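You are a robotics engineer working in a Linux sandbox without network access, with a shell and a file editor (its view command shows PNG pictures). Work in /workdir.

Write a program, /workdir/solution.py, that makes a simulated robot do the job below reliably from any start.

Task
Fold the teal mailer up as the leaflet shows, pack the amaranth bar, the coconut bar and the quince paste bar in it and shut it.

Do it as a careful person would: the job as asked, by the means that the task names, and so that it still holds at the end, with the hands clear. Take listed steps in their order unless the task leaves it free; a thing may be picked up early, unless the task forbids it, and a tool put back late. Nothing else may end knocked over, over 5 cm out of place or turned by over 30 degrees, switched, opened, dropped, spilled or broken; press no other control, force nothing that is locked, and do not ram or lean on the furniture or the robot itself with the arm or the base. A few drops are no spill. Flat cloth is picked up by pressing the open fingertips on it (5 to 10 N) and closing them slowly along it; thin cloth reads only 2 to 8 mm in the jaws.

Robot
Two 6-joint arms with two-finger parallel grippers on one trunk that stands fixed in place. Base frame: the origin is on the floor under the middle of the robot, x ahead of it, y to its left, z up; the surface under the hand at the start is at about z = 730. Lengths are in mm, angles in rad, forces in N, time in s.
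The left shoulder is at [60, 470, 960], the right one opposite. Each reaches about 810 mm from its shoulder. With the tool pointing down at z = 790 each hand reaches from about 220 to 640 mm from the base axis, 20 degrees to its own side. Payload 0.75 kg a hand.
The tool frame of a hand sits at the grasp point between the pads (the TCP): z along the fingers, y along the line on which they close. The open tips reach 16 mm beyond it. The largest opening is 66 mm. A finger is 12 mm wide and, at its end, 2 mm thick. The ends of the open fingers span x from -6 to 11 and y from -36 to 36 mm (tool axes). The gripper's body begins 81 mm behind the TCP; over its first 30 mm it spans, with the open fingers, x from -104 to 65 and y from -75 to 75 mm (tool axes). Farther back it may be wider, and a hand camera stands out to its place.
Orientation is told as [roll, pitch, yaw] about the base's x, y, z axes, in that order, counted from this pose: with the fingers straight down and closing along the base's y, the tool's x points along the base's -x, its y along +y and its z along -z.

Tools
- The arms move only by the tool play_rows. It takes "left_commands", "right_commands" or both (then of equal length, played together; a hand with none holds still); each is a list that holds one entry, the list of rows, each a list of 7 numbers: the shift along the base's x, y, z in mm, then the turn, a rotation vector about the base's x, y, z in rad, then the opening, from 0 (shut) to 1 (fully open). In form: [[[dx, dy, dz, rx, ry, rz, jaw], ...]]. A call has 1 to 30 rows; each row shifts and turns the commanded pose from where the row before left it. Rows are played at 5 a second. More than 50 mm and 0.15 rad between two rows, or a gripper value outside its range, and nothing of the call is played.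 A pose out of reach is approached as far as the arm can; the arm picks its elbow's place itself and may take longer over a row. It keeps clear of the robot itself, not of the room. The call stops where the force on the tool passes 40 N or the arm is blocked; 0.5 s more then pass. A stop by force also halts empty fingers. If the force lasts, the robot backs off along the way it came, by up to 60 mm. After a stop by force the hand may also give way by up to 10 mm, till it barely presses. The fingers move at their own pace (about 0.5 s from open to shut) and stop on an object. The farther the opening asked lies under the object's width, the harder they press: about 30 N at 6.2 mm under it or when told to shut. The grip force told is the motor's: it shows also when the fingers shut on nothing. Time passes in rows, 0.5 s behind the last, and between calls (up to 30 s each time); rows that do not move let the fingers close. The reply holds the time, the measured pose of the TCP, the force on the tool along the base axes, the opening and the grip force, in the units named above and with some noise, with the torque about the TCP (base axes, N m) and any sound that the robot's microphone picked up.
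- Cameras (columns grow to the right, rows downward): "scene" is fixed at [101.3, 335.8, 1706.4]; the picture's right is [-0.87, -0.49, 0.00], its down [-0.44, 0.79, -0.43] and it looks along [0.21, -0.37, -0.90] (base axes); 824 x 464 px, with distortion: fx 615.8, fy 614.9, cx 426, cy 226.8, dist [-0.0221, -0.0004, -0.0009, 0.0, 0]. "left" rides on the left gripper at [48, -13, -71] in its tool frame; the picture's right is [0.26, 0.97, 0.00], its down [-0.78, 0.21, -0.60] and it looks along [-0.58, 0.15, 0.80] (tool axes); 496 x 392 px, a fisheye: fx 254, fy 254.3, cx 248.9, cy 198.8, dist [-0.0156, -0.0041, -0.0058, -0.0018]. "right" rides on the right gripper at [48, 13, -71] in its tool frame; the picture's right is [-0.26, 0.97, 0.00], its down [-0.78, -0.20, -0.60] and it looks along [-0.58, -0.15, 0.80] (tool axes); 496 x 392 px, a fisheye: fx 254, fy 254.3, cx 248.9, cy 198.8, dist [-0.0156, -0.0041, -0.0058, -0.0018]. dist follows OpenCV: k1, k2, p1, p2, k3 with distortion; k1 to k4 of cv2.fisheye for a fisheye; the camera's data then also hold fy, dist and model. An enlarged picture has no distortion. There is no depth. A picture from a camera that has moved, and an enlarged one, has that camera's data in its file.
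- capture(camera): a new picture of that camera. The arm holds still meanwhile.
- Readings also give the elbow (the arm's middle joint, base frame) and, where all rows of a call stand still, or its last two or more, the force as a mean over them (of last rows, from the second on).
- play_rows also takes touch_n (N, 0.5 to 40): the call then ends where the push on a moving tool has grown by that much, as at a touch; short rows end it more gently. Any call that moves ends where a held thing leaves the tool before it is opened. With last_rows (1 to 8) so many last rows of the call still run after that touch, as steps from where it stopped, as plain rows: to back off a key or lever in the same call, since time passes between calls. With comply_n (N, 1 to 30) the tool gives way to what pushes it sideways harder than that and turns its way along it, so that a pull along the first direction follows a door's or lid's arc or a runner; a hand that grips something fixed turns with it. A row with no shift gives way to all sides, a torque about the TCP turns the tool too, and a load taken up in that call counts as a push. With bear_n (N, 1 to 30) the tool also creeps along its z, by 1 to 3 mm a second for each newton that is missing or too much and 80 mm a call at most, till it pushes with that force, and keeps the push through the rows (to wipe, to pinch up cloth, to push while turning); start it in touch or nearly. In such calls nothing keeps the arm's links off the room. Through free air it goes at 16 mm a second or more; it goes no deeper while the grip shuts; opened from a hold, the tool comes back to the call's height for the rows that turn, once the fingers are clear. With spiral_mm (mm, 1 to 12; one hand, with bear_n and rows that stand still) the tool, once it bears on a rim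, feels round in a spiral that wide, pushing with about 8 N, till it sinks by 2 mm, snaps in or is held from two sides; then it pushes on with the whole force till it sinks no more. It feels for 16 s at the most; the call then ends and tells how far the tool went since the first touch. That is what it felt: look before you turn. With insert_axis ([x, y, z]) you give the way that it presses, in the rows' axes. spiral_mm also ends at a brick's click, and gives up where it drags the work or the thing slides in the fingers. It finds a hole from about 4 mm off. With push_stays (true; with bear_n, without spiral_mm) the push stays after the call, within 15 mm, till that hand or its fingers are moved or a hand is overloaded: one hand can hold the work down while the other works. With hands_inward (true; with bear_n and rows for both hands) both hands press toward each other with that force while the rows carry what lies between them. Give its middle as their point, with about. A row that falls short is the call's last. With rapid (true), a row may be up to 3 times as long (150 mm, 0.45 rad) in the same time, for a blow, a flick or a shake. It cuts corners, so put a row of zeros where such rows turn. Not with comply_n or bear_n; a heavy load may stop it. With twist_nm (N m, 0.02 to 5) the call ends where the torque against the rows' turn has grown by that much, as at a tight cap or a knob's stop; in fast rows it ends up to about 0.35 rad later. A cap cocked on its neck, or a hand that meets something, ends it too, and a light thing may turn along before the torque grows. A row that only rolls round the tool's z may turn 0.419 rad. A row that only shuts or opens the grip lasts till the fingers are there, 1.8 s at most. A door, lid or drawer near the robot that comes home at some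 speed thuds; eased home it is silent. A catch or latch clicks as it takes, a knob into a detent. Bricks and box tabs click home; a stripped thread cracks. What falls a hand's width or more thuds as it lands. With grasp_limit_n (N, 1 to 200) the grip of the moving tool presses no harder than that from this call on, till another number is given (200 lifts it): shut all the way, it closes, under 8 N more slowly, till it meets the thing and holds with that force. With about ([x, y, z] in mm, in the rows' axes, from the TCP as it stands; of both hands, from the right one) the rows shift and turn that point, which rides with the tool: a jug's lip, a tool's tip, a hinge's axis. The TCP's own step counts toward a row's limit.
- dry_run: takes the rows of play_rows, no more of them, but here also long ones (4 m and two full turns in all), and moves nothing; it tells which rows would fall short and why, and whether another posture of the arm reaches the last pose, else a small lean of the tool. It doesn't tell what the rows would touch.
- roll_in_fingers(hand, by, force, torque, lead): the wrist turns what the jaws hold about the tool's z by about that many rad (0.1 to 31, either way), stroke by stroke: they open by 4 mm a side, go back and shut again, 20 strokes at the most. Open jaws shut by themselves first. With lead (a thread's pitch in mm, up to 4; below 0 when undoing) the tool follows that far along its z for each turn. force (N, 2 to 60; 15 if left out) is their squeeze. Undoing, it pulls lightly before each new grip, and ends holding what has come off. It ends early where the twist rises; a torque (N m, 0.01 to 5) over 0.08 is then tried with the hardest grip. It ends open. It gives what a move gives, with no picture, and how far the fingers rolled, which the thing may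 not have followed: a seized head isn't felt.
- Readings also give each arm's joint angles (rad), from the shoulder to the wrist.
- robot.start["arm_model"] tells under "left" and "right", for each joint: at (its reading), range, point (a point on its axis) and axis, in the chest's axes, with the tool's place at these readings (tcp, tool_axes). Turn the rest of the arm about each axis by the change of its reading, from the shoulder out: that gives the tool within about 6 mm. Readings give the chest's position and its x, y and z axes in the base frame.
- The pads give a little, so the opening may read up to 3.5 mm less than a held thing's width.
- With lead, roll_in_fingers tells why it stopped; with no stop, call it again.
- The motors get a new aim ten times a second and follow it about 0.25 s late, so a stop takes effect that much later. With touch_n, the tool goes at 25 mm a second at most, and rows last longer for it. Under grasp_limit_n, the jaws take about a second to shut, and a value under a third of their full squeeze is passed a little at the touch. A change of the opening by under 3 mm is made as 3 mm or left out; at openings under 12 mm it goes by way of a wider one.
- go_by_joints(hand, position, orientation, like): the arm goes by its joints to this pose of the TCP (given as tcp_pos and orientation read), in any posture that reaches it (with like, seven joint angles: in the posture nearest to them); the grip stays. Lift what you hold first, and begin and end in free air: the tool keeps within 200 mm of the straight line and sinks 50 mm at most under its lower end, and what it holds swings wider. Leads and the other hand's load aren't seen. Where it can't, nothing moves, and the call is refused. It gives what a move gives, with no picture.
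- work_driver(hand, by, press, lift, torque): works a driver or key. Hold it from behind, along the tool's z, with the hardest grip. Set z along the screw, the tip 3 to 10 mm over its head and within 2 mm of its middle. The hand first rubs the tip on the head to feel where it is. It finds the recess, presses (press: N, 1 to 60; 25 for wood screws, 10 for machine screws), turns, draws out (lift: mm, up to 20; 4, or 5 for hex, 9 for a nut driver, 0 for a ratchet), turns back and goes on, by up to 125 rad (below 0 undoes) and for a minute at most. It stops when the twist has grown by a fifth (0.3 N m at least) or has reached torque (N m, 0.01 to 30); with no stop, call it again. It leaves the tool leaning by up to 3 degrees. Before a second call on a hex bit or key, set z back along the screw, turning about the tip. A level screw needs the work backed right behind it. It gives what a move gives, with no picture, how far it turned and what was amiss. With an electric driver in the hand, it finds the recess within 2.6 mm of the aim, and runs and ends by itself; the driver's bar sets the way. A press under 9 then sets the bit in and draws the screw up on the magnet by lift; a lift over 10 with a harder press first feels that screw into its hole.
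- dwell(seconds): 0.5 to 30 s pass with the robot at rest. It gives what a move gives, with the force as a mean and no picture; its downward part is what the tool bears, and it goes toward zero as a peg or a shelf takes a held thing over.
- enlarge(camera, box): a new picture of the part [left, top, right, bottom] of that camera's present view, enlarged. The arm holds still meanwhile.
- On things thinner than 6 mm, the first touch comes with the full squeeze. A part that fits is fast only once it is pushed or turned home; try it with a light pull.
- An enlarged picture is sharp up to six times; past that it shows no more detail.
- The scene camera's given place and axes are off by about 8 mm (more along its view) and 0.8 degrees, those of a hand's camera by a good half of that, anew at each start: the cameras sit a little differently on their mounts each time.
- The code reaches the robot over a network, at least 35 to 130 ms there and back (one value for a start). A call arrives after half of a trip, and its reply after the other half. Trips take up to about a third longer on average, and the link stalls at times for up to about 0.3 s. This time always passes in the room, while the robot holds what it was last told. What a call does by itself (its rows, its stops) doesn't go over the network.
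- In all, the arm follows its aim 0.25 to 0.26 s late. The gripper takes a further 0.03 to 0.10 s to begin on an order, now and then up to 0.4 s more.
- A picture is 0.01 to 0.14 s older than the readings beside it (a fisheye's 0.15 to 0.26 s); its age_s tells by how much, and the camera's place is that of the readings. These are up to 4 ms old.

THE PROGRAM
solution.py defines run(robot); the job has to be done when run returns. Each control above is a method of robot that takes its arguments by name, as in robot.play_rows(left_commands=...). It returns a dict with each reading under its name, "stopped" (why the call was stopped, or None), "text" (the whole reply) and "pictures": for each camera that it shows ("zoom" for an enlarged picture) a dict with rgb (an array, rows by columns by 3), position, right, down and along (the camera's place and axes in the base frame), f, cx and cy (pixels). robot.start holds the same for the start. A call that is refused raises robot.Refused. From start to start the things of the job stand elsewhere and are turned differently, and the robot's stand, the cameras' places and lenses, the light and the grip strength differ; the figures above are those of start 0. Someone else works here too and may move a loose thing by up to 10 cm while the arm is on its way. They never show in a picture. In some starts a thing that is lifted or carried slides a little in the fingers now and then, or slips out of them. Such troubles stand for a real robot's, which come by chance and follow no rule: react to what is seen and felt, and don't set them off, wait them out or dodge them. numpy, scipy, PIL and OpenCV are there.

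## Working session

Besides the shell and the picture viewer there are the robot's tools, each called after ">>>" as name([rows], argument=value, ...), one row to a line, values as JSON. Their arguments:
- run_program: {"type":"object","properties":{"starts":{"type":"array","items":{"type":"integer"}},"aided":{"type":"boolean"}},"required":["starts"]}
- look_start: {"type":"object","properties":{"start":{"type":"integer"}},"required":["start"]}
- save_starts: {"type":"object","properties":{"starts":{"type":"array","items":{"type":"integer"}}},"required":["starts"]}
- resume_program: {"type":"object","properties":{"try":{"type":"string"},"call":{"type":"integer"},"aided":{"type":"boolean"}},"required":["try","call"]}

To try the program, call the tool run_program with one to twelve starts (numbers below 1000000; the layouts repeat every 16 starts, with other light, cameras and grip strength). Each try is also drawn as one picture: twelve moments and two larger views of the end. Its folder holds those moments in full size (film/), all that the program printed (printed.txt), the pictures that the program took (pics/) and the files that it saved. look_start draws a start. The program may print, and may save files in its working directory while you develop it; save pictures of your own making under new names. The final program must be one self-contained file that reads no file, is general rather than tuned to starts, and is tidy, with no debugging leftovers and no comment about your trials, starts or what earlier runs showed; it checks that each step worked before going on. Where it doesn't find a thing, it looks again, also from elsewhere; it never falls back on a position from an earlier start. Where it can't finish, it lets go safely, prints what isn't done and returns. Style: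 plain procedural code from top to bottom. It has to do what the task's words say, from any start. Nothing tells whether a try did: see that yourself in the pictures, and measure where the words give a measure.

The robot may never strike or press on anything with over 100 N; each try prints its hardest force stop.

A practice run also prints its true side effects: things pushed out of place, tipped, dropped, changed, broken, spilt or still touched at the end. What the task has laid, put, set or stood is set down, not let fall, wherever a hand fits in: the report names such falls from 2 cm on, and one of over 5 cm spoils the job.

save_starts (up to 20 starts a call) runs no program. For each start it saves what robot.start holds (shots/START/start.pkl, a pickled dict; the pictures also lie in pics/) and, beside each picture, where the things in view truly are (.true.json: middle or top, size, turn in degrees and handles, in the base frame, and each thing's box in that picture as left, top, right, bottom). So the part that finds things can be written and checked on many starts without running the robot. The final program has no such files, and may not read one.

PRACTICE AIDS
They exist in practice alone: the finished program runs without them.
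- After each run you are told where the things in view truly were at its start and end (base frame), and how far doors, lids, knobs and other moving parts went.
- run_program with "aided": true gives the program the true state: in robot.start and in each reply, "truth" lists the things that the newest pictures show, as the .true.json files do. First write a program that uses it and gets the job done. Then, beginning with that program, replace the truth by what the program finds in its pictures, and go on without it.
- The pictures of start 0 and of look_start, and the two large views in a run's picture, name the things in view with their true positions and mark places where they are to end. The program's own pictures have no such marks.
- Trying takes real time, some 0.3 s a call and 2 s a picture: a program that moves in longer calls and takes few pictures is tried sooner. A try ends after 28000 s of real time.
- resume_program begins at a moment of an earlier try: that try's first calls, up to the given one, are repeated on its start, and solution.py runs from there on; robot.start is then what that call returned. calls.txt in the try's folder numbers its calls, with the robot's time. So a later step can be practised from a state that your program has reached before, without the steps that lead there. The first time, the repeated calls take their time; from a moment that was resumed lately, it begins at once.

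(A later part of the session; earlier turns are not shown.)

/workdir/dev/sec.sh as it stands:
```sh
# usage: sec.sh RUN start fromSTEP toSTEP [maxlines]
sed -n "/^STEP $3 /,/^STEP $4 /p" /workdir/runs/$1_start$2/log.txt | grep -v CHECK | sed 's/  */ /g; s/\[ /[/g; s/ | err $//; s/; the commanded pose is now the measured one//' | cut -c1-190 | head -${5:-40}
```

```bash
cd /workdir; cat src/d_track.py src/f_fold.py
```

```text
# ---------------------------------------------------------------- keeping track of the mailer

TABLE = 730.
GRID_STEP = 4.
GRID = np.stack(np.meshgrid(np.arange(-100, 1000, GRID_STEP), np.arange(-800, 600, GRID_STEP), indexing='ij'), -1)


def from_above(image, picture, camera, height):
    """An image laid out on the level plane at this height, one value per grid cell."""
    points = np.column_stack([GRID.reshape(-1, 2), np.full(GRID[..., 0].size, height)])
    pixels = project(picture, points, camera)
    pixels[(points - camera[0]) @ camera[1][:, 2] < 20] = -9
    return sample(image, pixels.reshape(GRID.shape))


def search_mailer(picture, camera, turns, radius):
    """The place whose outline covers the teal best, within `radius` of the present one, and how well."""
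    teal = from_above(np.where(picture['free'] < 9999, np.nan, picture['teal'][1]), picture, camera, box.centre[2])
    evidence = np.where(np.isnan(teal), 0, np.where(teal > .22, 1, -.5)).astype(np.float32)
    far = np.linalg.norm(GRID - box.centre[:2], axis=2) > radius
    frames, eye, best = panel_frames(box.angles), camera[0] - box.centre, (-np.inf,)
    for change in turns:
        turn, shape = about_z(change) @ box.turn, np.zeros((161, 161), np.uint8)
        for name, panel in PANELS.items():
            corners = (np.pad(panel.outline, ((0, 0), (0, 1))) @ frames[name][0].T + frames[name][1]) @ turn.T
            shadow = corners + (corners - eye) * corners[:, 2:] / (eye[2] - corners[:, 2:])
            cv2.fillPoly(shape, [np.round((shadow[:, 1::-1] / GRID_STEP + 80) * 16).astype(np.int32)], 1, shift=4)
        pattern = 2. * shape - cv2.dilate(shape, np.ones((11, 11), np.uint8))
        match = np.where(far, -np.inf, cv2.filter2D(evidence, -1, pattern.astype(np.float32), borderType=0))
        cell = np.unravel_index(match.argmax(), match.shape)
        if match[cell] > best[0]:
            best = (match[cell], np.array([*GRID[cell], box.centre[2]]), turn, match[cell] / shape.sum())
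    return best[1:]


def in_box_frame(camera):
    return in_box(camera[0]), box.turn.T @ camera[1]


def hiding_parts(viewer=None):
    """The parts of the arms that can be in a camera's way; for a hand's own camera, only its fingers."""
    return [part for hand in SIDE for part in arm_parts(
        hand, *tip_pose(hand), read_joints(hand), world.reply[hand + '_width'])[:4 if hand == viewer else None]]


def scene_view():
    return prepare(world.robot.capture(camera='scene')['pictures']['scene'], world.scene_camera, hiding_parts())


def scene_zoom(points, margin):
    """An enlarged scene picture of these points and `margin` mm around them."""
    picture = world.scene_picture
    height, width = picture['rgb'].shape[:2]
    pixels = project(picture, points, world.scene_camera)
    room = margin * picture['f'] / np.linalg.norm(np.mean(points, 0) - world.scene_camera[0])
    low, high = pixels.min(0) - room, pixels.max(0) + room
    half = np.array([width, height]) / 2 * np.clip(((high - low) / [width, height]).max(), 1 / 6, .99)
    middle = np.clip((low + high) / 2, half, [width, height] - half)
    area = [float(v) for v in (*(middle - half), *(middle + half))]
    return prepare(world.robot.enlarge(camera='scene', box=area)['pictures']['zoom'], world.scene_camera, hiding_parts())


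def mailer_zoom(margin=25):
    return scene_zoom(edge_points(box.angles)[0] @ box.turn.T + box.centre, margin)


def set_box_by(seen, camera):
    """Put the mailer where a camera, seen at this pose in its frame, says."""
    box.turn = about_z(heading(camera[1] @ seen[1].T))
    box.centre = np.array([*(camera[0] - box.turn @ seen[0])[:2], box.centre[2]])


def doubts(spread=4):
    """How far each crease that has been bent and is not locked may be from the angle that it is thought to have."""
    return {name: spread for name in PANELS if name in box.angles and name not in box.locked}


def best_choice(picture, camera, angles, choices):
    """The crease angles, as they are or changed by the choice that the picture supports best."""
    return max([{**angles, **choice} for choice in ({}, *choices)], key=lambda angles: support(picture, camera, angles, -.5))


def find_again(radius, turn, creases=()):
    """Find the mailer with the scene camera, if it may be so many mm and degrees off, and these creases at any angle."""
    box.centre, box.turn, _ = search_mailer(scene_view(), world.scene_camera, np.radians(np.arange(-turn, turn + 1, 3)), radius)
    picture = mailer_zoom()
    seen, angles = fit_outline(picture, in_box_frame(world.scene_camera), box.angles, (6, 6, .01, 1e-5, 1e-5, .05), doubts())[:2]
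    for name in creases:
        marks = {angle: support(picture, seen, {**angles, name: angle}, 0) - .3 * abs(angle - angles[name])
                 for angle in (angles[name], *range(-50, 111, 5))}
        marks[angles[name]] += 10
        angles[name] = box.angles[name] = max(marks, key=marks.get)
    set_box_by(seen, world.scene_camera)


def hand_view(hand):
    """A picture from the hand's camera at rest, and where that camera is thought to be."""
    time.sleep(.25)
    picture = world.robot.capture(camera=hand)['pictures'][hand]
    if not hasattr(arms[hand], 'mount'):
        arms[hand].mount = measure_mount(hand, picture)
    hiding = hiding_parts(hand)
    if hand == LEFT and world.carried:
        tip, turn = tip_pose(hand)
        level = about_z(heading(turn))
        hiding.append(tip + np.array([(x, y, z) for x in (-54, 54) for y in (-21, 21) for z in (-8, 15)]) @ level.T)
    return prepare(picture, hand_camera(hand), hiding), hand_camera(hand)


def hand_camera(hand):
    (tip, turn), mount = tip_pose(hand), arms[hand].mount
    return tip + turn @ (mount[0] - TIP), turn @ mount[1]


def tip_by_camera(hand, camera):
    mount = arms[hand].mount
    turn = camera[1] @ mount[1].T
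    return camera[0] - turn @ (mount[0] - TIP), turn


def sighting_misses(hand, sightings, errors):
    misses = [errors / ERROR_SPREAD]
    for joints, seen_tip, seen_turn in sightings:
        tip, turn = tip_at(hand, joints, errors)
        misses += [(tip - seen_tip) / 1.5, turn_of(turn @ seen_turn.T) / .008]
    return np.concatenate(misses)


def look(hand, choices=()):
    """Measure with the hand's camera where the mailer lies beside its fingertips, and its crease angles.

    `choices` lists what some of these angles may be. If the outline fits badly, the mailer and
    then its creases are sought in a wider range. Gives the picture."""
    arms[hand].offset = np.zeros(3)
    picture, camera = hand_view(hand)
    tip, fits = in_box(tip_pose(hand)[0]), []

    def fit(seen, angles):
        return fit_outline(picture, seen, angles, (4, 4, 2, .012, .012, .025), doubts(), pivot=tip)

    for far, loose in ((0, 0), (15, .1), (6, 12)):
        seen, angles = in_box_frame(camera), box.angles
        if far:
            seen, angles = fit_outline(picture, seen, angles, (far, far, 2, .005, .005, far / 200), doubts(loose),
                                       reaches=(26, 20, 14), pivot=tip)[:2]
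        if choices:
            angles = best_choice(picture, *fit(seen, angles)[:2], choices)
        fits.append(fit(seen, angles))
        looked(hand, *fits[-1][2:], tip_by_camera(hand, fits[-1][0])[0] - tip, fits[-1][1])  #D
        if fits[-1][3] > .75:
            break
    seen, angles, fitting, share = max(fits, key=lambda fit: fit[2] * fit[3])
    if fitting < 20 or share < .55:
        raise Amiss(f'the {hand} camera does not see the mailer as it should lie')
    box.angles, box.turn = angles, about_z(heading(camera[1] @ seen[1].T))
    shift = tip_pose(hand)[0] - at(*tip_by_camera(hand, seen)[0])
    box.centre, arms[hand].offset = box.centre + shift * [1, 1, 0], -shift * UP
    return picture


def measure(hand, crease, low, high, step=4):
    box.angles.setdefault(crease, 0)
    look(hand, [{crease: angle} for angle in range(low, high + 1, step)])
    return box.angles[crease]


# ---------------------------------------------------------------- getting ready

def aside(hand):
    return np.array([350., 290 * SIDE[hand] - 30, 960]), DOWN


def stand_aside(*hands, jaw=None):
    travel_both({hand: (*aside(hand), jaw) for hand in hands or SIDE})


def begin(robot):
    world.robot, world.reply, world.clicks = robot, robot.start, 0
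    world.holder = world.carried = world.last_taken = None
    world.set_on, world.packed = {}, []
    world.bar_points = np.zeros((0, 3))
    world.scene_picture = robot.start['pictures']['scene']
    world.scene_camera = told_camera(world.scene_picture)
    box.centre, box.turn, box.angles = np.array([400, -100, TABLE + HALF_CARD]), np.eye(3), {}
    box.locked = set()
    for hand, arm in arms.items():
        arm.errors, arm.offset = np.zeros(12), np.zeros(3)
        arm.extra_leads = np.zeros((2, 6)) + [0, -.0066, .001, .001, -.001, 0]
        arm.jaw, arm.turn = .95, DOWN
        command_outright(hand, joints_for(hand, *aside(hand)))


def find_blank():
    """Find the flat blank in the scene picture; gives that camera's pose in the blank's frame."""
    box.centre, box.turn, quality = search_mailer(scene_view(), world.scene_camera, np.radians(np.arange(0, 360, 4)), 500)
    if quality < .35:
        raise Amiss('the flat mailer is not to be seen')
    picture, seen = mailer_zoom(40), in_box_frame(world.scene_camera)
    seen = fit_outline(picture, seen, {}, (20, 20, 12, .005, .005, .05), reaches=(20, 14, 9, 6))[0]
    return fit_outline(picture, seen, {}, (20, 20, 12, .012, .012, .05))[0]


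def survey():
    """Look at the flat blank from several poses; that gives its place, the arms' errors and the scene camera's."""
    scene_seen, sightings = find_blank(), {hand: [] for hand in SIDE}
    middle = np.array([np.clip(box.centre[0], 330, 380), np.clip(box.centre[1], -110, -40), box.centre[2]])
    for hand, side in SIDE.items():
        for place, lean, spin in (((40, 70, 150), 18, 0), ((10, 20, 100), 35, -55), ((60, 50, 110), 25, 35)):
            travel(hand, middle + np.multiply(place, (1, side, 1)), leaning(lean, 100 * side, 180 + spin * side))
            picture, camera = hand_view(hand)
            centre, turn, _ = search_mailer(picture, camera, np.radians(np.arange(-10, 11, 2.5)), 70)
            seen = (camera[0] - centre) @ turn, turn.T @ camera[1]
            seen = fit_outline(picture, seen, {}, (15, 15, 12, .06, .06, .06), reaches=(25, 18, 12, 8))[0]
            seen, _, fitting, share = fit_outline(picture, seen, {}, (15, 15, 12, .06, .06, .06))
            if fitting >= 50 and share >= .6:
                sightings[hand].append((read_joints(hand), *tip_by_camera(hand, seen)))
        stand_aside(hand)
        if not sightings[hand]:
            raise Amiss(f'the {hand} camera does not see the mailer')
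    before, after = (project(world.scene_picture, EDGE_POINT, seen) for seen in (scene_seen, find_blank()))
    note('survey moved px', np.abs(after - before).max().round(2))  #D
    if np.abs(after - before).max() > 3:
        raise Amiss('the mailer has moved meanwhile')

    def placed(x, hand):
        return [(joints, x[:3] + about_z(x[3]) @ tip, about_z(x[3]) @ turn) for joints, tip, turn in sightings[hand]]

    def misses(x):
        return np.concatenate([[(x[2] - TABLE - HALF_CARD) / 3]] + [
            sighting_misses(hand, placed(x, hand), errors) for hand, errors in zip(SIDE, x[4:].reshape(2, -1))])

    x = least_squares(misses, np.r_[box.centre, heading(box.turn), np.zeros(24)], loss='soft_l1',
                      x_scale=np.r_[5, 5, 5, .02, ERROR_SPREAD, ERROR_SPREAD]).x
    box.centre, box.turn = x[:3], about_z(x[3])
    world.scene_camera = at(*scene_seen[0]), box.turn @ scene_seen[1]
    for hand, errors in zip(SIDE, x[4:].reshape(2, -1)):
        arms[hand].errors = errors



# ---------------------------------------------------------------- fingers on panels

def toe(turn, jaw):
    """From between the fingers' ends to the lowest corner of the lower finger."""
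    corners = np.array([(x, y * (jaw * OPENING / 2 + .5), 0) for x in (-5, 5) for y in (-1, 1)]) @ turn.T
    weights = np.exp(2 * (corners[:, 2].min() - corners[:, 2]))
    return weights @ corners / weights.sum()


def hold(hand, spot, turn, force):
    """Press the shut fingertips on a flat part of the mailer."""
    travel(hand, at(*own(hand, *spot)) - 95 * turn[:, 2], turn, 0)
    look(hand)
    point = at(*own(hand, *spot, HALF_CARD))
    place_tip(hand, point - 9 * turn[:, 2], tries=1)
    touch_down(hand, point - toe(turn, 0), force)


def panel_axes(panel, angles):
    """The directions from a panel's crease to its far edge, and out of its inner face."""
    frame = box.turn @ panel_frames({**box.angles, **angles})[panel][0]
    return frame @ np.cross(UP, PANELS[panel].axis), frame[:, 2]


def toe_to_edge(hand, panel, edge, force):
    """Set the lower finger on the table outside an edge and slide it in till it pushes on the edge."""
    arm, out = arms[hand], box.turn @ np.cross(UP, PANELS[panel].axis)
    reach, foot = toe(arm.turn, arm.jaw), np.array([*on_panel(panel, edge)[:2], table_height()])
    place_tip(hand, foot + 8 * out + 8 * UP - reach)
    arm.offset = arm.offset + (foot[2] - reach[2] - touch_down(hand, foot + 8 * out - reach, 2.5)) * UP
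    play({hand: rows_to(hand, push=-6 * UP) + rows_to(hand, foot - reach, push=-2.5 * out - 6 * UP, step=4)
          + rows_to(hand, push=-force * out - 6 * UP)})


def prise(hand, creases, panel, edge, top, force):
    """Push on a flat panel's edge and carry it up; once it has slipped off, it stays a little raised."""
    toe_to_edge(hand, panel, edge, force)
    reach, rows = toe(arms[hand].turn, arms[hand].jaw), []
    for part in np.linspace(0, 1, 7)[1:]:
        angles = {crease: part * top / len(creases) for crease in creases}
        tip, (out, normal) = on_panel(panel, edge, angles) - reach, panel_axes(panel, angles)
        rows += rows_to(hand, tip, push=force * (.2 * part * normal - (1 + .3 * part) * out), step=6)
    play({hand: rows})
    shot(hand, 'prising')  #D
    move(hand, tip + 12 * (out - normal), push=np.zeros(3), step=14)
    shot(hand, 'prised')  #D


def behind(hand, panel, edge, angles, depth):
    """Where the fingertips are when the lower finger reaches `depth` behind a panel's edge."""
    arm, (out, normal) = arms[hand], panel_axes(panel, angles)
    along = out * (arm.turn[:, 2] @ out) + normal * (arm.turn[:, 2] @ normal)
    point = on_panel(panel, edge, angles) + depth * (unit(along) if along @ normal < 0 else -out)
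    return np.array([*point[:2], max(point[2], box.centre[2] + 1)]) - toe(arm.turn, arm.jaw)


def beside(hand, panel, edge, depth, gap):
    """The same for the panel as it is, but `gap` farther out."""
    return behind(hand, panel, edge, {}, depth) + gap * box.turn @ np.cross(UP, PANELS[panel].axis)


def swing(hand, panel, edge, poses, depths, force, step):
    """Lead the lower finger behind a panel's edge through these sets of crease angles."""
    play({hand: [row for angles, depth in zip(poses, np.broadcast_to(depths, len(poses)))
                 for row in rows_to(hand, behind(hand, panel, edge, angles, depth),
                                    push=force * panel_axes(panel, angles)[1], step=step)]})


def touching(panel, point, angles, turn, gap=0, fingers=(-1, 1)):
    """Where a finger's end is, or both shut, when it lies against a panel's outside and ends over this point."""
    edges = np.array([(x, side * y, -up) for up in range(0, 64, 3) for side in fingers
                      for x in (-5 - .339 * up, 5 + .209 * up) for y in (.088 * up, 1 + .408 * up)])
    edges = edges @ turn.T @ box.turn @ panel_frames({**box.angles, **angles})[panel][0] + point
    over = edges[inside(PANELS[panel].outline, edges), 2]
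    return on_panel(panel, point - (over.max(initial=0) + HALF_CARD + gap) * UP, angles)


# ---------------------------------------------------------------- the tuck flap, the front and the back

SPRING_BACK = .62                               # how much of a farther bend stays in a crease


def survey_edge(panel, edge, gap, height, crease, low, high, step):
    """Bring the right hand over a panel's edge, on its outside, and measure a crease from there."""
    place_tip(RIGHT, beside(RIGHT, panel, edge, 0, gap) + height * UP, tries=1, step=20)
    return measure(RIGHT, crease, low, high, step)


def crease_flap(name, edge, turn_at, prising, top, seconds, wanted):
    """With the right hand, prise a flap up and bend it over till it stays at the wanted angle."""
    travel(RIGHT, on_panel(name, prising[0]) + 50 * UP - toe(turn_at(0), 1), turn_at(0), 1)
    angle = measure(RIGHT, name, 0, 100)
    for _ in range(8):
        if angle > wanted - 6:
            return
        if angle < 7:
            prise(RIGHT, [name], name, *prising)
            box.angles[name] = 10
            angle = survey_edge(name, edge, 12, 45, name, 0, 40, 2)
            continue
        arms[RIGHT].turn = turn_at(angle)
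        if angle < 12:
            toe_to_edge(RIGHT, name, edge, 4)
        else:
            place_tip(RIGHT, beside(RIGHT, name, edge, 12, 8), tries=1)
        for part in np.array_split(np.linspace(angle + 8, top, 14), 2):
            arms[RIGHT].turn = turn_at(part[0])
            swing(RIGHT, name, edge, [{name: stop} for stop in part], 12, 4, 9)
        shot(RIGHT, 'bent')  #D
        wait(seconds)
        swing(RIGHT, name, edge - 2 * UP, [{name: stop} for stop in np.linspace(top - 10, wanted - 18, 6)], 10, 0, 14)
        lift(RIGHT, 45)
        box.angles[name] = wanted
        angle = measure(RIGHT, name, 0, 100)
        if angle > wanted / 2:
            top = min(top + (wanted - angle) / SPRING_BACK, 175)
    if angle < wanted - 6:
        raise Amiss(f'the {name} flap does not stay up')


def crease_tuck():
    """Crease the tuck flap to just under square: so it will press on the front wall and hold the lid shut."""
    slide_to(TUCK_PLACE, FLAT_SPOTS)
    hold(LEFT, (-14, 133), tool(LEFT, 34, -20, -120), 16)
    turn, edge = tool(RIGHT, 28, 0, 180, (8, 90)), np.array([42, 262.9, -HALF_CARD])
    crease_flap('tuck', edge, lambda angle: turn, (edge - (19, 0, 0), 44, 9), 138, .5, 74)
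    lift(LEFT, 40)


def lift_back():
    """Bend the back wall so far that the lid's end stays off the table."""
    slide_to(TUCK_PLACE, SIDE_SPOTS + [(0, 0)])
    hold(LEFT, (25, -4), tool(LEFT, 25, 0, -150), 14)
    turn, edge = tool(RIGHT, 25, 0, 180, (18, 90)), np.array([30, 211.4, -HALF_CARD])
    travel(RIGHT, on_panel('lid', edge) + box.turn @ [0, 26, 68] - toe(turn, 1), turn, 1)
    look(RIGHT)
    if box.angles.get('back', 0) < 4:
        prise(RIGHT, ['back'], 'lid', edge, 38, 4)
        box.angles['back'] = 7
    first = survey_edge('lid', edge, 20, 68, 'back', 0, 30, 2)
    move(RIGHT, beside(RIGHT, 'lid', edge, 0, 18), beside(RIGHT, 'lid', edge, 18, 14), step=14)
    angles = np.interp(range(9), [0, 4, 8], [first, first + 20, 70])
    swing(RIGHT, 'lid', edge, [{'back': angle, 'lid': min(10, angle - first)} for angle in angles], 18, 1.5, 14)
    shot(RIGHT, 'bent')  #D
    swing(RIGHT, 'lid', edge, [{'back': angle} for angle in (60, 50, 42)], 18, 0, 25)
    lift(RIGHT, 50)
    box.angles['back'] = 26
    if measure(RIGHT, 'back', 0, 50, 2) < 17:
        raise Amiss('the back wall has not come up')
    lift(LEFT, 70)
    stand_aside()


def raise_front():
    slide_to(FRONT_PLACE, SIDE_SPOTS)
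    hold(LEFT, (25, 35), tool(LEFT, 28, 15, -150), 15)
    move(LEFT, push=box.turn @ [0, -6, -15])
    edge = np.array([42, -110.1, -HALF_CARD])

    def turn_at(angle):
        return tool(RIGHT, 8, 0, 0, (14 if angle < 70 else 19, -90))

    crease_flap('front', edge, turn_at, (edge - (64, 0, 0), 42, 17), 138, 30, 85)
    lift(LEFT, 90)


def bend_back(turn, jaw, top, seconds):
    """Get the right hand behind the lid's end, lead it over till the back wall is at this angle, and let it return."""
    edge, first, lid = np.array([15, 211.4, -HALF_CARD]), box.angles['back'], box.angles.get('lid', 0)
    move(RIGHT, turn=turn, jaw=jaw)
    start = beside(RIGHT, 'lid', edge, 18, 15 - 7 * jaw)
    place_tip(RIGHT, start - 65 * turn[:, 2], tries=1)
    place_tip(RIGHT, start, tries=1)
    angles = np.linspace(first, top, int((top - first) / 8))
    swing(RIGHT, 'lid', edge, [{'back': angle, 'lid': lid + min(10, (angle - first) / 3)} for angle in angles],
          np.interp(angles, [60, 110], [17, 26]), 1.5, 14)
    shot(RIGHT, 'bent')  #D
    for _ in range(2):
        wait(seconds / 2)
    rest = SPRING_BACK * (top - 14)
    swing(RIGHT, 'lid', edge - 2 * UP, [{'back': angle} for angle in np.linspace(top - 3, rest + 3, 6)], 18, 0, 20)
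    lift(RIGHT, 60)
    box.angles.update(back=rest, lid=max(lid, (top - 100) / 5))
    return measure(RIGHT, 'back', 20, 110, 3)


def raise_back():
    """Only a single finger gets behind the low lid; higher up, the tuck flap would jam between open fingers."""
    slide_to(EAR_PLACE, SIDE_SPOTS)
    hold(LEFT, (125, -10), tool(LEFT, 40, 0, 0), 14)
    turn = tool(RIGHT, 41, 0, 0, (8, 90))
    travel(RIGHT, at(110, 60, 190), turn, 1)
    travel(RIGHT, on_panel('lid', (15, 211, 0)) + box.turn @ [0, -25, -10] - 70 * turn[:, 2], turn)
    look(RIGHT)
    if box.angles['back'] < 42:
        bend_back(turn, 1, 92, 6)
    for top in (146, 151, 156):
        if bend_back(tool(RIGHT, 45, 0, 0, (8, 90)), 0, top, 40) > 72:
            stand_aside(RIGHT)
            lift(LEFT, 90)
            return
    raise Amiss('the back wall does not stay up')
```

```bash
cd /workdir; sh dev/sec.sh 071 88 15 16 70 | cut -c1-220; echo; sh dev/sec.sh 071 90 15 16 40 | cut -c1-220
```

```text
STEP 15 roll the right side over
[402 t=820] look r 151 0.95 [0 0 0] (372,49,-93,t1) | err Rtop=5 Rinner=-6
[406 t=828] landed Router=90 Rtop=4 RBear=90 Rinner=25 (373,49,-93,t1) tip [89 -15 81] miss [2 2 0] F [5 -3 1] w 27.3
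[408 t=830] plunge Rtop=14 Rinner=45 (372,49,-93,t1) tip [82 -15 73] miss [-2 2 2] F [5 0 4] w 34.1
[410 t=831] plunge Rtop=24 Rinner=72 (372,49,-93,t1) tip [77 -15 61] miss [0 2 -2] F [4 0 5] w 34.1
[412 t=833] plunge RFear=90 Router=86 Rinner=113 (372,49,-93,t0) tip [81 -17 44] miss [6 0 -7] F [-1 2 5] w 34.3
[414 t=835] plunge Router=90 Rtop=20 Rinner=136 (372,48,-93,t0) tip [81 -19 35] miss [2 -2 -7] F [3 -1 4] w 28.1
[416 t=838] plunge Rtop=22 (372,48,-93,t0) tip [77 -20 34] miss [-2 -2 -3] F [1 -2 3] w 20.8
[418 t=840] plunge Rtop=20 (372,48,-93,t0) tip [76 -19 28] miss [0 -1 -1] F [5 -3 2] w 27.3
[420 t=842] plunge (372,48,-93,t0) tip [71 -18 13] miss [0 0 0] F [7 -4 4] w 29.2
[422 t=844] snapped Rtop=48 Rinner=125 (371,47,-94,t1) tip [79 -20 13] miss [2 2 -3] F [-3 3 -7] w 14.2
 TEXT 423 stopped in row 2 (right hand): the held thing left the tool
[430 t=854] pinch Rtop=62 Rinner=118 (371,47,-94,t0) tip [82 -19 17] miss [2 1 -1] F [-8 5 19] w 8.5
[434 t=858] pinch Rtop=68 Rinner=112 (370,45,-95,t0) tip [84 -22 15] miss [4 -2 -3] F [-21 5 18] w 8.7
[438 t=862] pinch Rtop=72 Rinner=108 (369,43,-95,t0) tip [86 -23 14] miss [6 -3 -4] F [-19 5 20] w 8.6
[443 t=870] look r 107 0.86 [0 2 -1] (372,46,-93,t2) front=90 Router=89 Rtop=39 Rinner=80 | err Router=-39 Rinner=-7
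[443 t=870] AMISS roll the right side over | the right wall has sprung open | at ['roll_side']
[459 t=924] look l 35 0.95 [2 2 0] (373,44,-94,t0) Router=52 RBear=87 | err Rinner=-25 tuck=-9
[465 t=939] look r 99 0.8 [3 3 -1] (374,44,-94,t3) | err Rtop=8 Rinner=-19 lid=6 tuck=-7
[469 t=947] landed (374,45,-93,t3) tip [87 -18 81] miss [0 -1 0] F [4 -2 2] w 27.6
[471 t=949] plunge (374,45,-93,t3) tip [80 -20 70] miss [-3 -3 -1] F [4 -3 1] w 33.5
[473 t=950] plunge front=88 RFear=96 Rtop=42 RBear=94 (374,45,-93,t0) tip [77 -17 65] miss [0 0 3] F [9 -2 11] w 33.9
[475 t=952] plunge RFear=100 Rtop=64 RBear=98 Rinner=55 (374,45,-93,t0) tip [76 -16 64] miss [1 1 13] F [11 -6 33] w 33.9
[477 t=954] plunge RFear=112 RBear=112 (374,46,-93,t0) tip [76 -16 62] miss [-2 2 21] F [17 -10 29] w 28.6
[479 t=956] plunge RFear=126 Router=55 RBear=127 (374,46,-93,t0) tip [76 -15 60] miss [-3 3 23] F [18 -10 28] w 23.0
 TEXT 480 stopped in row 3 (right hand): the force on the tool passed its limit at 40 N (the readings are from after the stop)
[480 t=957] AMISS roll the right side over | a move was cut short (stopped in row 3 (right hand): the force on the tool passed its limit at 40 N (the readings are from after the stop); the c
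[496 t=1008] look l 40 1.0 [2 1 0] (375,45,-93,t0) RFear=92 Router=49 Rtop=40 RBear=87 Rinner=75 | err Rinner=-13 tuck=-9
[502 t=1022] look r 106 0.91 [3 2 0] (375,45,-93,t2) | err Rinner=-11 lid=6 tuck=-5
[506 t=1031] landed (375,45,-93,t2) tip [89 -16 81] miss [1 1 0] F [4 -2 1] w 28.3
[508 t=1032] plunge (375,45,-93,t2) tip [81 -19 70] miss [-2 -2 -2] F [5 -3 1] w 34.5
[510 t=1034] plunge RFear=100 Rtop=45 RBear=97 (375,45,-93,t0) tip [78 -17 65] miss [1 0 2] F [11 -7 14] w 35.0
[512 t=1035] plunge RFear=106 Rtop=58 RBear=104 Rinner=63 (375,46,-93,t0) tip [77 -16 64] miss [2 1 14] F [11 -8 26] w 34.7
[514 t=1038] plunge RFear=119 Router=51 Rtop=62 RBear=121 Rinner=59 (375,46,-93,t0) tip [77 -15 62] miss [-2 2 20] F [17 -11 31] w 28.3
[516 t=1040] plunge RFear=129 Router=53 RBear=135 (375,46,-93,t0) tip [77 -15 60] miss [-3 3 23] F [20 -10 30] w 22.8
 TEXT 517 stopped in row 3 (right hand): the force on the tool passed its limit at 40 N (the readings are from after the stop)
[517 t=1041] AMISS roll the right side over | a move was cut short (stopped in row 3 (right hand): the force on the tool passed its limit at 40 N (the readings are from after the stop); the 
[533 t=1094] look l 39 0.95 [2 1 0] (375,46,-93,t0) RFear=92 Router=48 Rtop=40 RBear=88 Rinner=75 | err Rinner=-8
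[539 t=1108] look r 110 0.88 [2 2 -1] (375,46,-93,t2) | err Rinner=-7
[543 t=1116] landed (375,46,-93,t2) tip [87 -18 81] miss [0 -1 0] F [3 -3 2] w 27.0
[545 t=1118] plunge (375,46,-93,t2) tip [80 -21 70] miss [-4 -4 -1] F [4 -2 1] w 34.1
[547 t=1119] plunge RFear=97 Rtop=44 RBear=93 Rinner=78 (375,47,-93,t0) tip [77 -18 64] miss [0 -1 2] F [11 -6 14] w 34.6
[549 t=1121] plunge RFear=102 Rtop=57 RBear=100 Rinner=64 (375,47,-93,t0) tip [76 -18 64] miss [0 -1 13] F [12 -8 28] w 34.7
[551 t=1123] plunge RFear=119 Router=50 RBear=122 Rinner=62 (375,47,-93,t0) tip [75 -17 62] miss [-3 0 20] F [18 -11 29] w 28.2
[553 t=1125] plunge RFear=130 Router=53 Rtop=49 RBear=136 Rinner=72 (375,47,-93,t0) tip [75 -16 60] miss [-4 2 23] F [18 -10 28] w 23.1
 TEXT 554 stopped in row 3 (right hand): the force on the tool passed its limit at 40 N (the readings are from after the stop)
[554 t=1127] AMISS roll the right side over | a move was cut short (stopped in row 3 (right hand): the force on the tool passed its limit at 40 N (the readings are from after the stop); the 
[570 t=1179] look l 41 1.0 [2 1 0] (376,47,-93,t0) RFear=92 Router=46 Rtop=40 RBear=88 Rinner=76 | err Rtop=-5 RBear=10
[576 t=1193] look r 90 0.89 [2 2 -1] (376,48,-93,t1) | err RBear=10
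[580 t=1202] landed (376,49,-93,t1) tip [87 -19 81] miss [0 -2 0] F [4 -2 1] w 28.3
[582 t=1203] plunge (376,49,-93,t1) tip [81 -20 70] miss [-3 -3 -2] F [5 -1 2] w 33.7
[584 t=1205] plunge RFear=98 Rtop=44 RBear=96 Rinner=78 (376,49,-93,t0) tip [77 -19 63] miss [0 -2 1] F [12 -5 13] w 34.5
[586 t=1206] plunge RFear=101 Rtop=57 RBear=100 Rinner=66 (376,50,-93,t0) tip [76 -19 63] miss [1 -2 12] F [12 -10 26] w 33.8
[588 t=1208] plunge RFear=113 Rtop=62 RBear=115 Rinner=60 (377,51,-92,t0) tip [75 -17 61] miss [-3 0 19] F [20 -11 30] w 28.7
[590 t=1210] plunge RFear=119 Router=48 RBear=123 (377,51,-92,t0) tip [75 -16 59] miss [-4 1 22] F [17 -9 28] w 25.6
 TEXT 591 stopped in row 3 (right hand): the force on the tool passed its limit at 40 N (the readings are from after the stop)
[591 t=1212] AMISS roll the right side over | a move was cut short (stopped in row 3 (right hand): the force on the tool passed its limit at 40 N (the readings are from after the stop); the 
FAILED 15

STEP 15 roll the right side over
[406 t=823] look r 148 0.93 [1 2 1] (370,49,-90,t0) | err Rtop=6 Rinner=-6 Ltop=-5
[410 t=831] landed RBear=90 Router=90 Rtop=6 Rinner=30 RFear=90 (370,49,-90,t0) tip [88 -16 79] miss [1 1 -1] F [6 -3 1] w 28.0
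[412 t=833] plunge Rtop=17 Rinner=48 (370,49,-90,t0) tip [81 -16 71] miss [-3 1 0] F [7 -1 3] w 33.6
[414 t=835] plunge Rtop=28 Rinner=73 (370,49,-90,t0) tip [78 -16 60] miss [1 1 -2] F [4 -2 5] w 33.9
[416 t=837] plunge Router=87 Rinner=117 (370,49,-90,t0) tip [82 -17 43] miss [7 0 -7] F [-1 1 5] w 34.3
[418 t=838] plunge Router=90 Rtop=25 Rinner=134 (370,49,-90,t0) tip [82 -20 34] miss [4 -3 -7] F [2 -1 4] w 29.7
[420 t=840] plunge Rtop=27 (370,49,-90,t0) tip [79 -22 34] miss [-1 -4 -3] F [1 -2 5] w 21.0
[422 t=842] plunge Rtop=24 (370,49,-90,t0) tip [77 -20 26] miss [1 -2 -4] F [3 -2 2] w 27.3
[424 t=844] plunge Rtop=21 (370,49,-90,t0) tip [71 -19 11] miss [0 -1 -2] F [6 -3 2] w 30.4
[426 t=847] snapped Rtop=49 Rinner=125 (369,48,-91,t1) tip [80 -21 12] miss [3 1 -4] F [-5 3 -6] w 14.3
[431 t=853] pinch Rtop=62 Rinner=118 (368,47,-91,t0) tip [83 -23 13] miss [3 -3 -5] F [-12 5 15] w 8.8
[435 t=858] pinch Rtop=67 Rinner=113 (367,45,-92,t0) tip [85 -25 11] miss [5 -5 -7] F [-22 5 21] w 8.8
[439 t=862] pinch Rtop=71 Rinner=109 (366,44,-92,t0) tip [86 -26 11] miss [6 -6 -7] F [-24 7 23] w 8.8
[444 t=870] look r 110 0.95 [-2 3 0] (369,47,-90,t2) Router=52 Rtop=40 Rinner=79 RFear=86 | err Rinner=-6 Ltop=-5
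[444 t=870] AMISS roll the right side over | the right wall has sprung open | at ['roll_side']
[460 t=924] look l 38 1.0 [0 1 0] (371,45,-91,t0) RBear=87 | err Rtop=-10 tuck=-20 Rinner=-6 Ltop=-5
[466 t=939] look r 97 0.84 [1 5 -1] (369,46,-91,t2) | err tuck=-20 Ltop=-5
[470 t=947] landed (369,46,-91,t2) tip [87 -16 82] miss [0 1 1] F [4 -2 1] w 27.3
[472 t=949] plunge (369,46,-91,t2) tip [80 -21 70] miss [-3 -4 -2] F [3 -2 1] w 34.3
[474 t=950] plunge Rtop=45 Rinner=76 RFear=90 (369,48,-90,t0) tip [77 -18 64] miss [0 -1 2] F [11 -6 12] w 34.6
[476 t=952] plunge RBear=89 Router=50 Rtop=68 Rinner=51 (369,48,-90,t0) tip [76 -17 63] miss [1 0 12] F [9 -7 31] w 34.6
[478 t=954] plunge RBear=100 RFear=100 (369,49,-90,t0) tip [76 -16 61] miss [-2 1 20] F [18 -10 29] w 29.0
[480 t=956] plunge RBear=118 Router=54 Rtop=58 Rinner=61 RFear=117 (369,49,-90,t0) tip [77 -15 59] miss [-3 3 22] F [19 -10 29] w 22.4
 TEXT 481 stopped in row 3 (right hand): the force on the tool passed its limit at 40 N (the readings are from after the stop)
[481 t=957] AMISS roll the right side over | a move was cut short (stopped in row 3 (right hand): the force on the tool passed its limit at 40 N (the readings are from after the stop); the c
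[497 t=1010] look l 37 1.0 [0 1 0] (369,49,-90,t0) RBear=87 Router=52 Rtop=40 Rinner=73 RFear=86 | err tuck=-24 Rinner=-23 Ltop=-5
[502 t=1020] look r 95 0.85 [2 4 0] (369,48,-91,t2) | err Rtop=8 tuck=-24 Rinner=-18 Ltop=-5
[506 t=1029] landed (369,49,-90,t2) tip [86 -18 81] miss [-1 -1 0] F [5 -2 1] w 27.6
[508 t=1031] plunge (369,49,-90,t2) tip [79 -19 70] miss [-5 -2 -2] F [4 -2 1] w 35.0
[510 t=1032] plunge RBear=90 Rtop=47 RFear=93 (369,50,-90,t0) tip [76 -17 65] miss [0 0 3] F [12 -7 15] w 35.3
[512 t=1034] plunge RBear=93 Router=49 Rtop=62 Rinner=58 RFear=96 (369,50,-90,t0) tip [76 -17 65] miss [1 0 14] F [11 -8 30] w 35.0
[514 t=1036] plunge RBear=108 Router=51 RFear=108 (369,50,-90,t0) tip [76 -16 62] miss [-2 1 21] F [17 -10 31] w 28.0
[516 t=1038] plunge RBear=124 Router=54 Rtop=57 Rinner=62 RFear=121 (369,51,-90,t0) tip [76 -15 61] miss [-4 3 24] F [19 -9 31] w 23.4
 TEXT 517 stopped in row 3 (right hand): the force on the tool passed its limit at 40 N (the readings are from after the stop)
[517 t=1039] AMISS roll the right side over | a move was cut short (stopped in row 3 (right hand): the force on the tool passed its limit at 40 N (the readings are from after the stop); the 
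[533 t=1092] look l 37 1.0 [0 1 0] (368,50,-90,t0) RBear=87 Router=49 Rtop=40 Rinner=74 RFear=86 | err tuck=-25 Rinner=-19 Ltop=-5
[538 t=1103] look r 96 0.88 [2 2 0] (368,50,-90,t1) | err Rtop=9 tuck=-25 Rinner=-16 Ltop=-5
[542 t=1111] landed (368,51,-90,t1) tip [86 -17 80] miss [-1 0 0] F [5 -2 1] w 28.0
[544 t=1113] plunge (368,51,-90,t1) tip [80 -20 69] miss [-4 -3 -2] F [4 -2 2] w 33.9
```

```bash
cd /workdir; for s in 82 83 84 91 93 94 95 156; do echo "== $s"; sh dev/sec.sh 071 $s 15 16 40 | grep -E 'landed|plunge|snapped|pinch|pressed' | cut -c1-170; done
```

```text
== 82
[389 t=790] landed Router=90 RBear=90 Rtop=6 Rinner=22 (373,47,-92,t1) tip [90 -16 81] miss [3 1 0] F [7 -3 1] w 28.2
[391 t=792] plunge Rtop=20 Rinner=38 (373,47,-92,t1) tip [81 -16 73] miss [-2 1 1] F [6 -2 4] w 33.9
[393 t=793] plunge Rtop=48 Rinner=40 (372,47,-92,t1) tip [77 -16 62] miss [0 1 -1] F [3 -1 5] w 34.2
[395 t=795] plunge Router=87 Rtop=88 (372,47,-92,t1) tip [80 -16 46] miss [5 1 -5] F [-2 1 6] w 34.2
[397 t=797] plunge Router=89 Rtop=98 Rinner=57 (372,47,-92,t1) tip [81 -19 37] miss [3 -1 -4] F [2 -1 4] w 28.2
[399 t=799] plunge Rinner=62 (372,47,-92,t1) tip [79 -20 34] miss [-1 -2 -3] F [3 -3 4] w 21.6
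[401 t=800] plunge (372,47,-92,t1) tip [76 -19 27] miss [0 -1 -2] F [5 -3 2] w 24.9
[403 t=802] plunge Rinner=59 (372,47,-92,t1) tip [72 -18 14] miss [1 0 1] F [5 -3 2] w 31.2
[408 t=807] snapped Rtop=70 Rinner=107 (372,47,-92,t1) tip [80 -19 15] miss [3 3 -1] F [-5 5 -2] w 11.4
[413 t=813] pinch Rtop=74 (370,46,-93,t0) tip [81 -21 15] miss [1 -1 -3] F [-15 7 17] w 8.4
[417 t=818] pinch Rtop=81 Rinner=100 (369,45,-93,t0) tip [83 -22 14] miss [3 -2 -4] F [-25 7 21] w 8.4
== 83
[355 t=743] landed Router=90 Rtop=8 RFear=90 Rinner=27 (376,47,-93,t0) tip [89 -16 80] miss [2 1 0] F [7 -3 2] w 28.0
[357 t=745] plunge Rtop=20 Rinner=42 (376,47,-93,t0) tip [81 -16 72] miss [-2 1 1] F [5 0 4] w 33.5
[359 t=747] plunge Rtop=47 Rinner=44 (376,47,-93,t0) tip [76 -16 61] miss [0 1 -1] F [4 -1 5] w 34.2
[361 t=748] plunge Router=87 Rtop=86 (376,47,-93,t0) tip [81 -17 45] miss [6 0 -6] F [-2 1 6] w 34.2
[363 t=750] plunge Router=89 Rtop=98 Rinner=57 (376,47,-93,t0) tip [81 -20 36] miss [3 -2 -6] F [4 -1 3] w 28.2
[365 t=753] plunge Rinner=62 (376,47,-93,t0) tip [79 -21 33] miss [-1 -3 -4] F [-1 -1 2] w 21.0
[367 t=754] plunge Rinner=60 (376,47,-93,t0) tip [76 -20 27] miss [0 -2 -3] F [5 -4 2] w 25.0
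[369 t=757] plunge (376,47,-93,t0) tip [72 -18 12] miss [1 0 -1] F [9 -4 4] w 29.8
[374 t=762] snapped Rtop=70 Rinner=108 (376,47,-93,t0) tip [81 -19 14] miss [4 3 -2] F [-3 5 -2] w 14.0
[379 t=768] pinch Rtop=82 Rinner=98 (376,47,-93,t0) tip [83 -18 14] miss [3 2 -4] F [-11 7 20] w 8.5
== 84
[390 t=792] landed Router=90 RFear=90 RBear=90 Rtop=8 Rinner=26 (373,42,-92,t0) tip [90 -16 78] miss [2 1 -2] F [6 -4 2] w 27.9
[392 t=794] plunge Rtop=25 Rinner=38 (373,42,-92,t0) tip [82 -16 71] miss [-2 1 -1] F [7 -2 4] w 33.5
[394 t=796] plunge Rtop=56 (373,42,-92,t0) tip [78 -16 59] miss [1 1 -4] F [4 0 5] w 34.1
[396 t=798] plunge Router=88 Rtop=90 Rinner=43 (373,42,-92,t0) tip [82 -16 44] miss [7 1 -7] F [-2 2 6] w 34.1
[398 t=799] plunge Rtop=98 Rinner=58 (373,42,-92,t0) tip [82 -19 36] miss [3 -2 -6] F [3 -1 5] w 27.9
[400 t=802] plunge Rinner=62 (373,42,-92,t0) tip [79 -20 33] miss [-1 -2 -4] F [3 -2 4] w 20.5
[402 t=804] plunge Rinner=60 (373,42,-92,t0) tip [77 -19 25] miss [1 -1 -5] F [4 -4 3] w 26.7
[404 t=806] plunge (373,42,-92,t0) tip [72 -17 12] miss [1 1 -1] F [6 -4 3] w 30.1
[409 t=811] snapped Router=90 Rtop=70 Rinner=108 (373,42,-92,t1) tip [80 -20 15] miss [3 2 -1] F [-4 3 -3] w 13.6
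[414 t=817] pinch Rtop=75 Rinner=106 (372,41,-93,t0) tip [83 -20 16] miss [3 0 -2] F [-12 7 19] w 8.4
[418 t=821] pinch Rtop=82 Rinner=98 (371,40,-93,t0) tip [84 -22 16] miss [4 -2 -2] F [-20 7 22] w 8.4
== 91
[421 t=856] landed Router=90 Rtop=12 RBear=90 Rinner=18 (379,52,-92,t0) tip [89 -16 79] miss [2 1 -1] F [7 -3 1] w 27.0
[423 t=857] plunge Rtop=34 Rinner=27 (379,52,-92,t0) tip [81 -16 71] miss [-3 1 -1] F [7 -3 4] w 33.3
[425 t=858] plunge Rtop=64 (379,52,-92,t0) tip [76 -16 59] miss [-1 1 -3] F [4 -2 5] w 33.8
[427 t=860] plunge Router=87 Rtop=92 Rinner=34 (379,52,-92,t0) tip [80 -17 46] miss [5 0 -4] F [0 0 7] w 34.2
[429 t=862] plunge Rtop=98 Rinner=54 (379,52,-92,t0) tip [79 -19 36] miss [1 -1 -6] F [3 -1 4] w 27.4
[431 t=865] plunge Router=89 Rinner=64 (379,52,-92,t0) tip [79 -20 33] miss [-1 -2 -4] F [3 -2 4] w 21.4
[433 t=866] plunge Rinner=61 (379,52,-92,t0) tip [76 -19 27] miss [0 -1 -3] F [5 -3 2] w 24.7
[435 t=869] plunge (379,52,-92,t0) tip [71 -16 13] miss [0 2 0] F [9 -4 5] w 29.1
[437 t=871] snapped Rtop=72 Rinner=102 (379,52,-92,t0) tip [78 -16 14] miss [1 6 -2] F [-8 6 -4] w 14.1
[442 t=877] pinch Rtop=80 Rinner=100 (378,50,-93,t0) tip [82 -20 13] miss [2 0 -5] F [-9 5 13] w 8.7
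[446 t=882] pinch Rtop=85 Rinner=95 (376,48,-94,t0) tip [84 -23 11] miss [4 -3 -7] F [-22 9 21] w 8.8
== 93
[397 t=808] landed Router=90 RFear=90 Rtop=12 Rinner=19 (371,50,-92,t0) tip [88 -17 80] miss [1 0 0] F [7 -2 2] w 28.1
[399 t=810] plunge Rtop=30 Rinner=27 (370,50,-92,t0) tip [80 -17 73] miss [-3 0 1] F [6 -2 3] w 33.6
[401 t=812] plunge Rtop=59 (370,50,-92,t0) tip [75 -17 61] miss [-2 0 -2] F [4 -1 3] w 34.0
[403 t=813] plunge Router=87 Rtop=92 Rinner=30 (370,50,-92,t0) tip [79 -17 46] miss [4 0 -4] F [-1 1 6] w 34.2
[405 t=815] plunge Router=89 Rtop=98 Rinner=53 (370,50,-92,t0) tip [79 -20 36] miss [1 -3 -6] F [-1 0 4] w 27.4
[407 t=818] plunge Rinner=64 (370,50,-92,t0) tip [79 -22 33] miss [-1 -4 -4] F [3 -3 4] w 21.1
[409 t=819] plunge Rinner=59 (370,50,-92,t0) tip [76 -20 27] miss [0 -2 -3] F [5 -3 3] w 24.3
[411 t=822] plunge (370,50,-92,t0) tip [72 -19 13] miss [1 -1 0] F [6 -2 3] w 30.0
[416 t=826] snapped Rtop=70 Rinner=106 (370,50,-92,t1) tip [80 -19 14] miss [3 3 -2] F [-2 4 -4] w 12.5
[421 t=832] pinch front=88 Rtop=75 (370,49,-92,t0) tip [82 -20 13] miss [2 0 -5] F [-12 7 16] w 8.6
[425 t=837] pinch Rtop=82 Rinner=99 (369,47,-93,t0) tip [84 -22 12] miss [4 -2 -6] F [-20 6 20] w 8.7
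== 94
[400 t=813] landed RFear=90 Router=90 Rtop=7 Rinner=27 RBear=90 (367,53,-91,t0) tip [89 -17 79] miss [1 0 -1] F [8 -2 1] w 28.0
[402 t=815] plunge Rtop=21 Rinner=42 (367,53,-91,t0) tip [81 -16 72] miss [-2 0 0] F [8 -2 4] w 33.5
[404 t=816] plunge Rtop=51 (367,53,-91,t0) tip [77 -17 61] miss [0 0 -2] F [3 0 5] w 34.0
[406 t=818] plunge Router=88 Rtop=95 (367,53,-91,t0) tip [81 -17 44] miss [6 0 -7] F [-2 3 5] w 34.0
[408 t=820] plunge Rtop=98 Rinner=53 (367,53,-91,t0) tip [79 -20 36] miss [1 -2 -5] F [3 -2 4] w 28.8
[410 t=822] plunge Rinner=62 (367,53,-91,t0) tip [79 -20 33] miss [0 -3 -4] F [3 -2 4] w 22.5
[412 t=823] plunge Rinner=59 (367,53,-91,t0) tip [76 -19 27] miss [0 -1 -3] F [5 -3 2] w 25.8
[414 t=825] plunge (367,53,-91,t0) tip [72 -17 14] miss [1 1 1] F [9 -3 6] w 29.5
[419 t=830] snapped Rtop=70 Rinner=107 (367,53,-92,t1) tip [80 -20 15] miss [3 2 -1] F [-7 5 -2] w 14.5
[424 t=836] pinch Rtop=80 Rinner=101 (366,53,-92,t0) tip [82 -20 17] miss [2 0 -1] F [-6 4 18] w 8.5
[428 t=840] pinch Rtop=84 Rinner=96 (366,52,-92,t0) tip [83 -20 16] miss [3 0 -2] F [-21 8 24] w 8.5
== 95
[360 t=730] landed RBear=90 Router=90 Rtop=8 Rinner=29 RFear=90 (374,46,-92,t0) tip [88 -17 79] miss [1 1 -1] F [6 -2 2] w 28.2
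[362 t=731] plunge Rtop=18 Rinner=43 (374,46,-92,t0) tip [80 -16 73] miss [-4 1 1] F [5 -2 5] w 33.8
[364 t=732] plunge Rtop=43 Rinner=49 (374,46,-92,t0) tip [75 -16 61] miss [-2 1 -1] F [2 0 5] w 34.1
[366 t=734] plunge Router=85 Rtop=77 Rinner=51 (374,46,-92,t0) tip [79 -18 46] miss [4 -1 -5] F [-1 1 6] w 34.2
[368 t=735] plunge Router=89 Rtop=92 Rinner=67 (374,46,-92,t0) tip [81 -20 34] miss [3 -2 -8] F [2 -1 2] w 29.6
[370 t=737] plunge Rinner=73 (374,46,-93,t0) tip [80 -22 32] miss [0 -4 -5] F [1 -1 4] w 21.8
[372 t=739] plunge Rinner=67 (374,46,-93,t0) tip [76 -21 26] miss [0 -3 -3] F [5 -2 2] w 25.9
[374 t=741] plunge Rtop=93 Rinner=65 (374,46,-93,t0) tip [72 -19 13] miss [1 -1 0] F [6 -2 2] w 29.1
[379 t=746] snapped Rtop=71 Rinner=104 (375,46,-93,t1) tip [79 -19 13] miss [2 3 -3] F [-4 4 -5] w 13.3
[384 t=752] pinch Rtop=72 Rinner=108 (374,45,-93,t0) tip [82 -21 13] miss [2 -1 -5] F [-9 6 17] w 8.3
[388 t=756] pinch Rtop=78 Rinner=103 (373,44,-94,t0) tip [83 -23 13] miss [3 -3 -5] F [-24 9 20] w 8.5
[392 t=760] pinch front=87 Rtop=82 Rinner=98 (372,42,-94,t0) tip [85 -24 12] miss [5 -4 -6] F [-22 6 21] w 8.5
== 156
[366 t=762] landed RBear=90 Router=90 Rtop=6 Rinner=24 (377,51,-91,t1) tip [89 -16 80] miss [2 1 0] F [6 -1 1] w 28.3
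[368 t=764] plunge Rtop=21 Rinner=38 (377,51,-91,t1) tip [81 -16 72] miss [-3 1 1] F [6 -1 4] w 33.6
[370 t=766] plunge Rtop=47 Rinner=40 (377,51,-91,t1) tip [75 -16 62] miss [-1 1 0] F [3 0 6] w 34.2
[372 t=767] plunge Router=86 Rtop=83 Rinner=44 (377,51,-91,t0) tip [81 -16 46] miss [5 1 -5] F [-1 1 6] w 34.4
[374 t=770] plunge Router=89 Rtop=98 Rinner=57 (377,51,-91,t0) tip [81 -19 36] miss [2 -1 -5] F [0 0 3] w 27.4
[376 t=772] plunge Rinner=62 (377,51,-92,t0) tip [78 -21 34] miss [-1 -3 -3] F [2 -2 4] w 21.3
[378 t=773] plunge (376,51,-92,t0) tip [76 -20 27] miss [0 -3 -2] F [3 -3 2] w 24.6
[380 t=776] plunge Rinner=59 (376,51,-92,t0) tip [70 -19 12] miss [-1 -1 -1] F [4 -3 2] w 30.8
[385 t=781] snapped front=89 Rtop=80 Rinner=99 (376,50,-92,t1) tip [79 -23 15] miss [2 -1 -1] F [-3 2 -2] w 13.4
```

```bash
cd /workdir; sh dev/sec.sh 071 86 19 22 70 | cut -c1-200; grep CHECKPOINT runs/071_start88/log.txt | sed -n 13,16p
```

```text
STEP 19 pack the first bar
[440 t=917] look l 87 0.89 [6 -9 0] (382,-33,-90,t0)
[440 t=917] saw coc 0 true [557, 259, 738] 0 t0
[455 t=946] saw qui [594. 166. -2.] 136 1.34 true [589, 168, 738] 136 t0
[461 t=956] qui gripped true [528, 179, 738] 135 t0 tip [596. 168. 732.] w 0.7 g 0.9 (382,-33,-90,t0) 
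[461 t=956] AMISS pack the first bar | the quince paste bar is not in the fingers | at ['pack_bar', 'take_next_bar', 'take_bar']
[472 t=980] look l 128 0.96 [1 -1 1] (382,-33,-90,t0)
[472 t=980] saw qui 0 true [526, 180, 738] 136 t0
[487 t=1011] saw ama [465. 184. -3.] 88 1.28 true [461, 186, 738] 88 t0
[494 t=1024] ama gripped true [460, 186, 738] 89 t0 tip [468. 181. 741.] w 42.9 g 4.7 (382,-33,-90,t0) 
[498 t=1033] AMISS pack the first bar | the amaranth bar is not in the fingers | at ['pack_bar', 'set_down', 'check_load']
[510 t=1071] look l 128 0.99 [1 0 1] (382,-33,-90,t0)
[510 t=1071] saw ama 0 true [460, 187, 738] 89 t0
[525 t=1102] saw qui [524. 173. -6.] 134 1.23 true [519, 176, 736] 134 t0
[532 t=1112] qui gripped true [523, 181, 736] 135 t0 tip [528. 174. 735.] w 29.0 g 2.5 (382,-33,-90,t0) 
[538 t=1122] qui down true [384, -31, 741] 90 t0 tip [386. -39. 737.] w 29.4 g 4.5 (382,-33,-90,t0) 
[541 t=1126] qui left true [384, -31, 739] 90 t0 tip [387. -15. 822.] w 44.2 g 0.1 (382,-33,-90,t0) 
[543 t=1128] look l 128 0.98 [-1 -1 1] (382,-33,-90,t0)
[543 t=1128] saw qui [390. -35. -0.] 90 1.37 true [384, -31, 739] 90 t0
STEP 20 pack the second bar
[547 t=1133] look l 126 0.98 [1 -1 0] (382,-33,-90,t0)
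[562 t=1160] saw ama [464. 185. -2.] 89 1.31 true [460, 187, 738] 89 t0
[569 t=1169] ama gripped true [460, 187, 738] 89 t0 tip [464. 183. 733.] w 34.3 g 5.5 (382,-33,-90,t0) 
[575 t=1178] ama down true [382, -31, 757] 89 t0 tip [386. -36. 752.] w 34.3 g 4.8 (382,-33,-90,t0) 
[578 t=1182] ama left true [382, -31, 753] 89 t0 tip [385. -11. 832.] w 44.2 g 0.0 (382,-33,-90,t0) 
[580 t=1184] look l 128 0.98 [0 0 1] (382,-33,-90,t0)
[580 t=1184] saw ama [388. -32. 18.] 89 1.29 true [382, -31, 753] 89 t0
[580 t=1184] saw qui 0 true [384, -31, 739] 90 t0
STEP 21 pack the third bar
[584 t=1189] look l 131 0.98 [0 0 1] (382,-33,-90,t0)
[599 t=1211] saw coc [561. 256. -0.] 0 1.2 true [557, 259, 738] 0 t0
[605 t=1220] coc gripped true [556, 258, 738] 0 t0 tip [559. 255. 731.] w 31.7 g 5.5 (382,-33,-90,t0) 
[611 t=1230] coc down true [382, -33, 771] -89 t1 tip [385. -35. 765.] w 31.7 g 4.8 (382,-33,-90,t0) 
[614 t=1234] coc left true [380, -32, 769] -88 t0 tip [386. -9. 846.] w 39.6 g 0.0 (382,-33,-90,t0) 
[616 t=1235] look l 129 0.98 [-1 -1 1] (382,-33,-90,t0)
[616 t=1235] saw coc [385. -37. 30.] 92 1.29 true [380, -32, 769] -88 t0
[616 t=1235] saw ama 0 true [381, -30, 753] 91 t0
STEP 22 shut the lid
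CHECKPOINT s13 after call 349 clock 716.9
CHECKPOINT s14 after call 357 clock 735.2
CHECKPOINT s15 after call 400 clock 816.5
```

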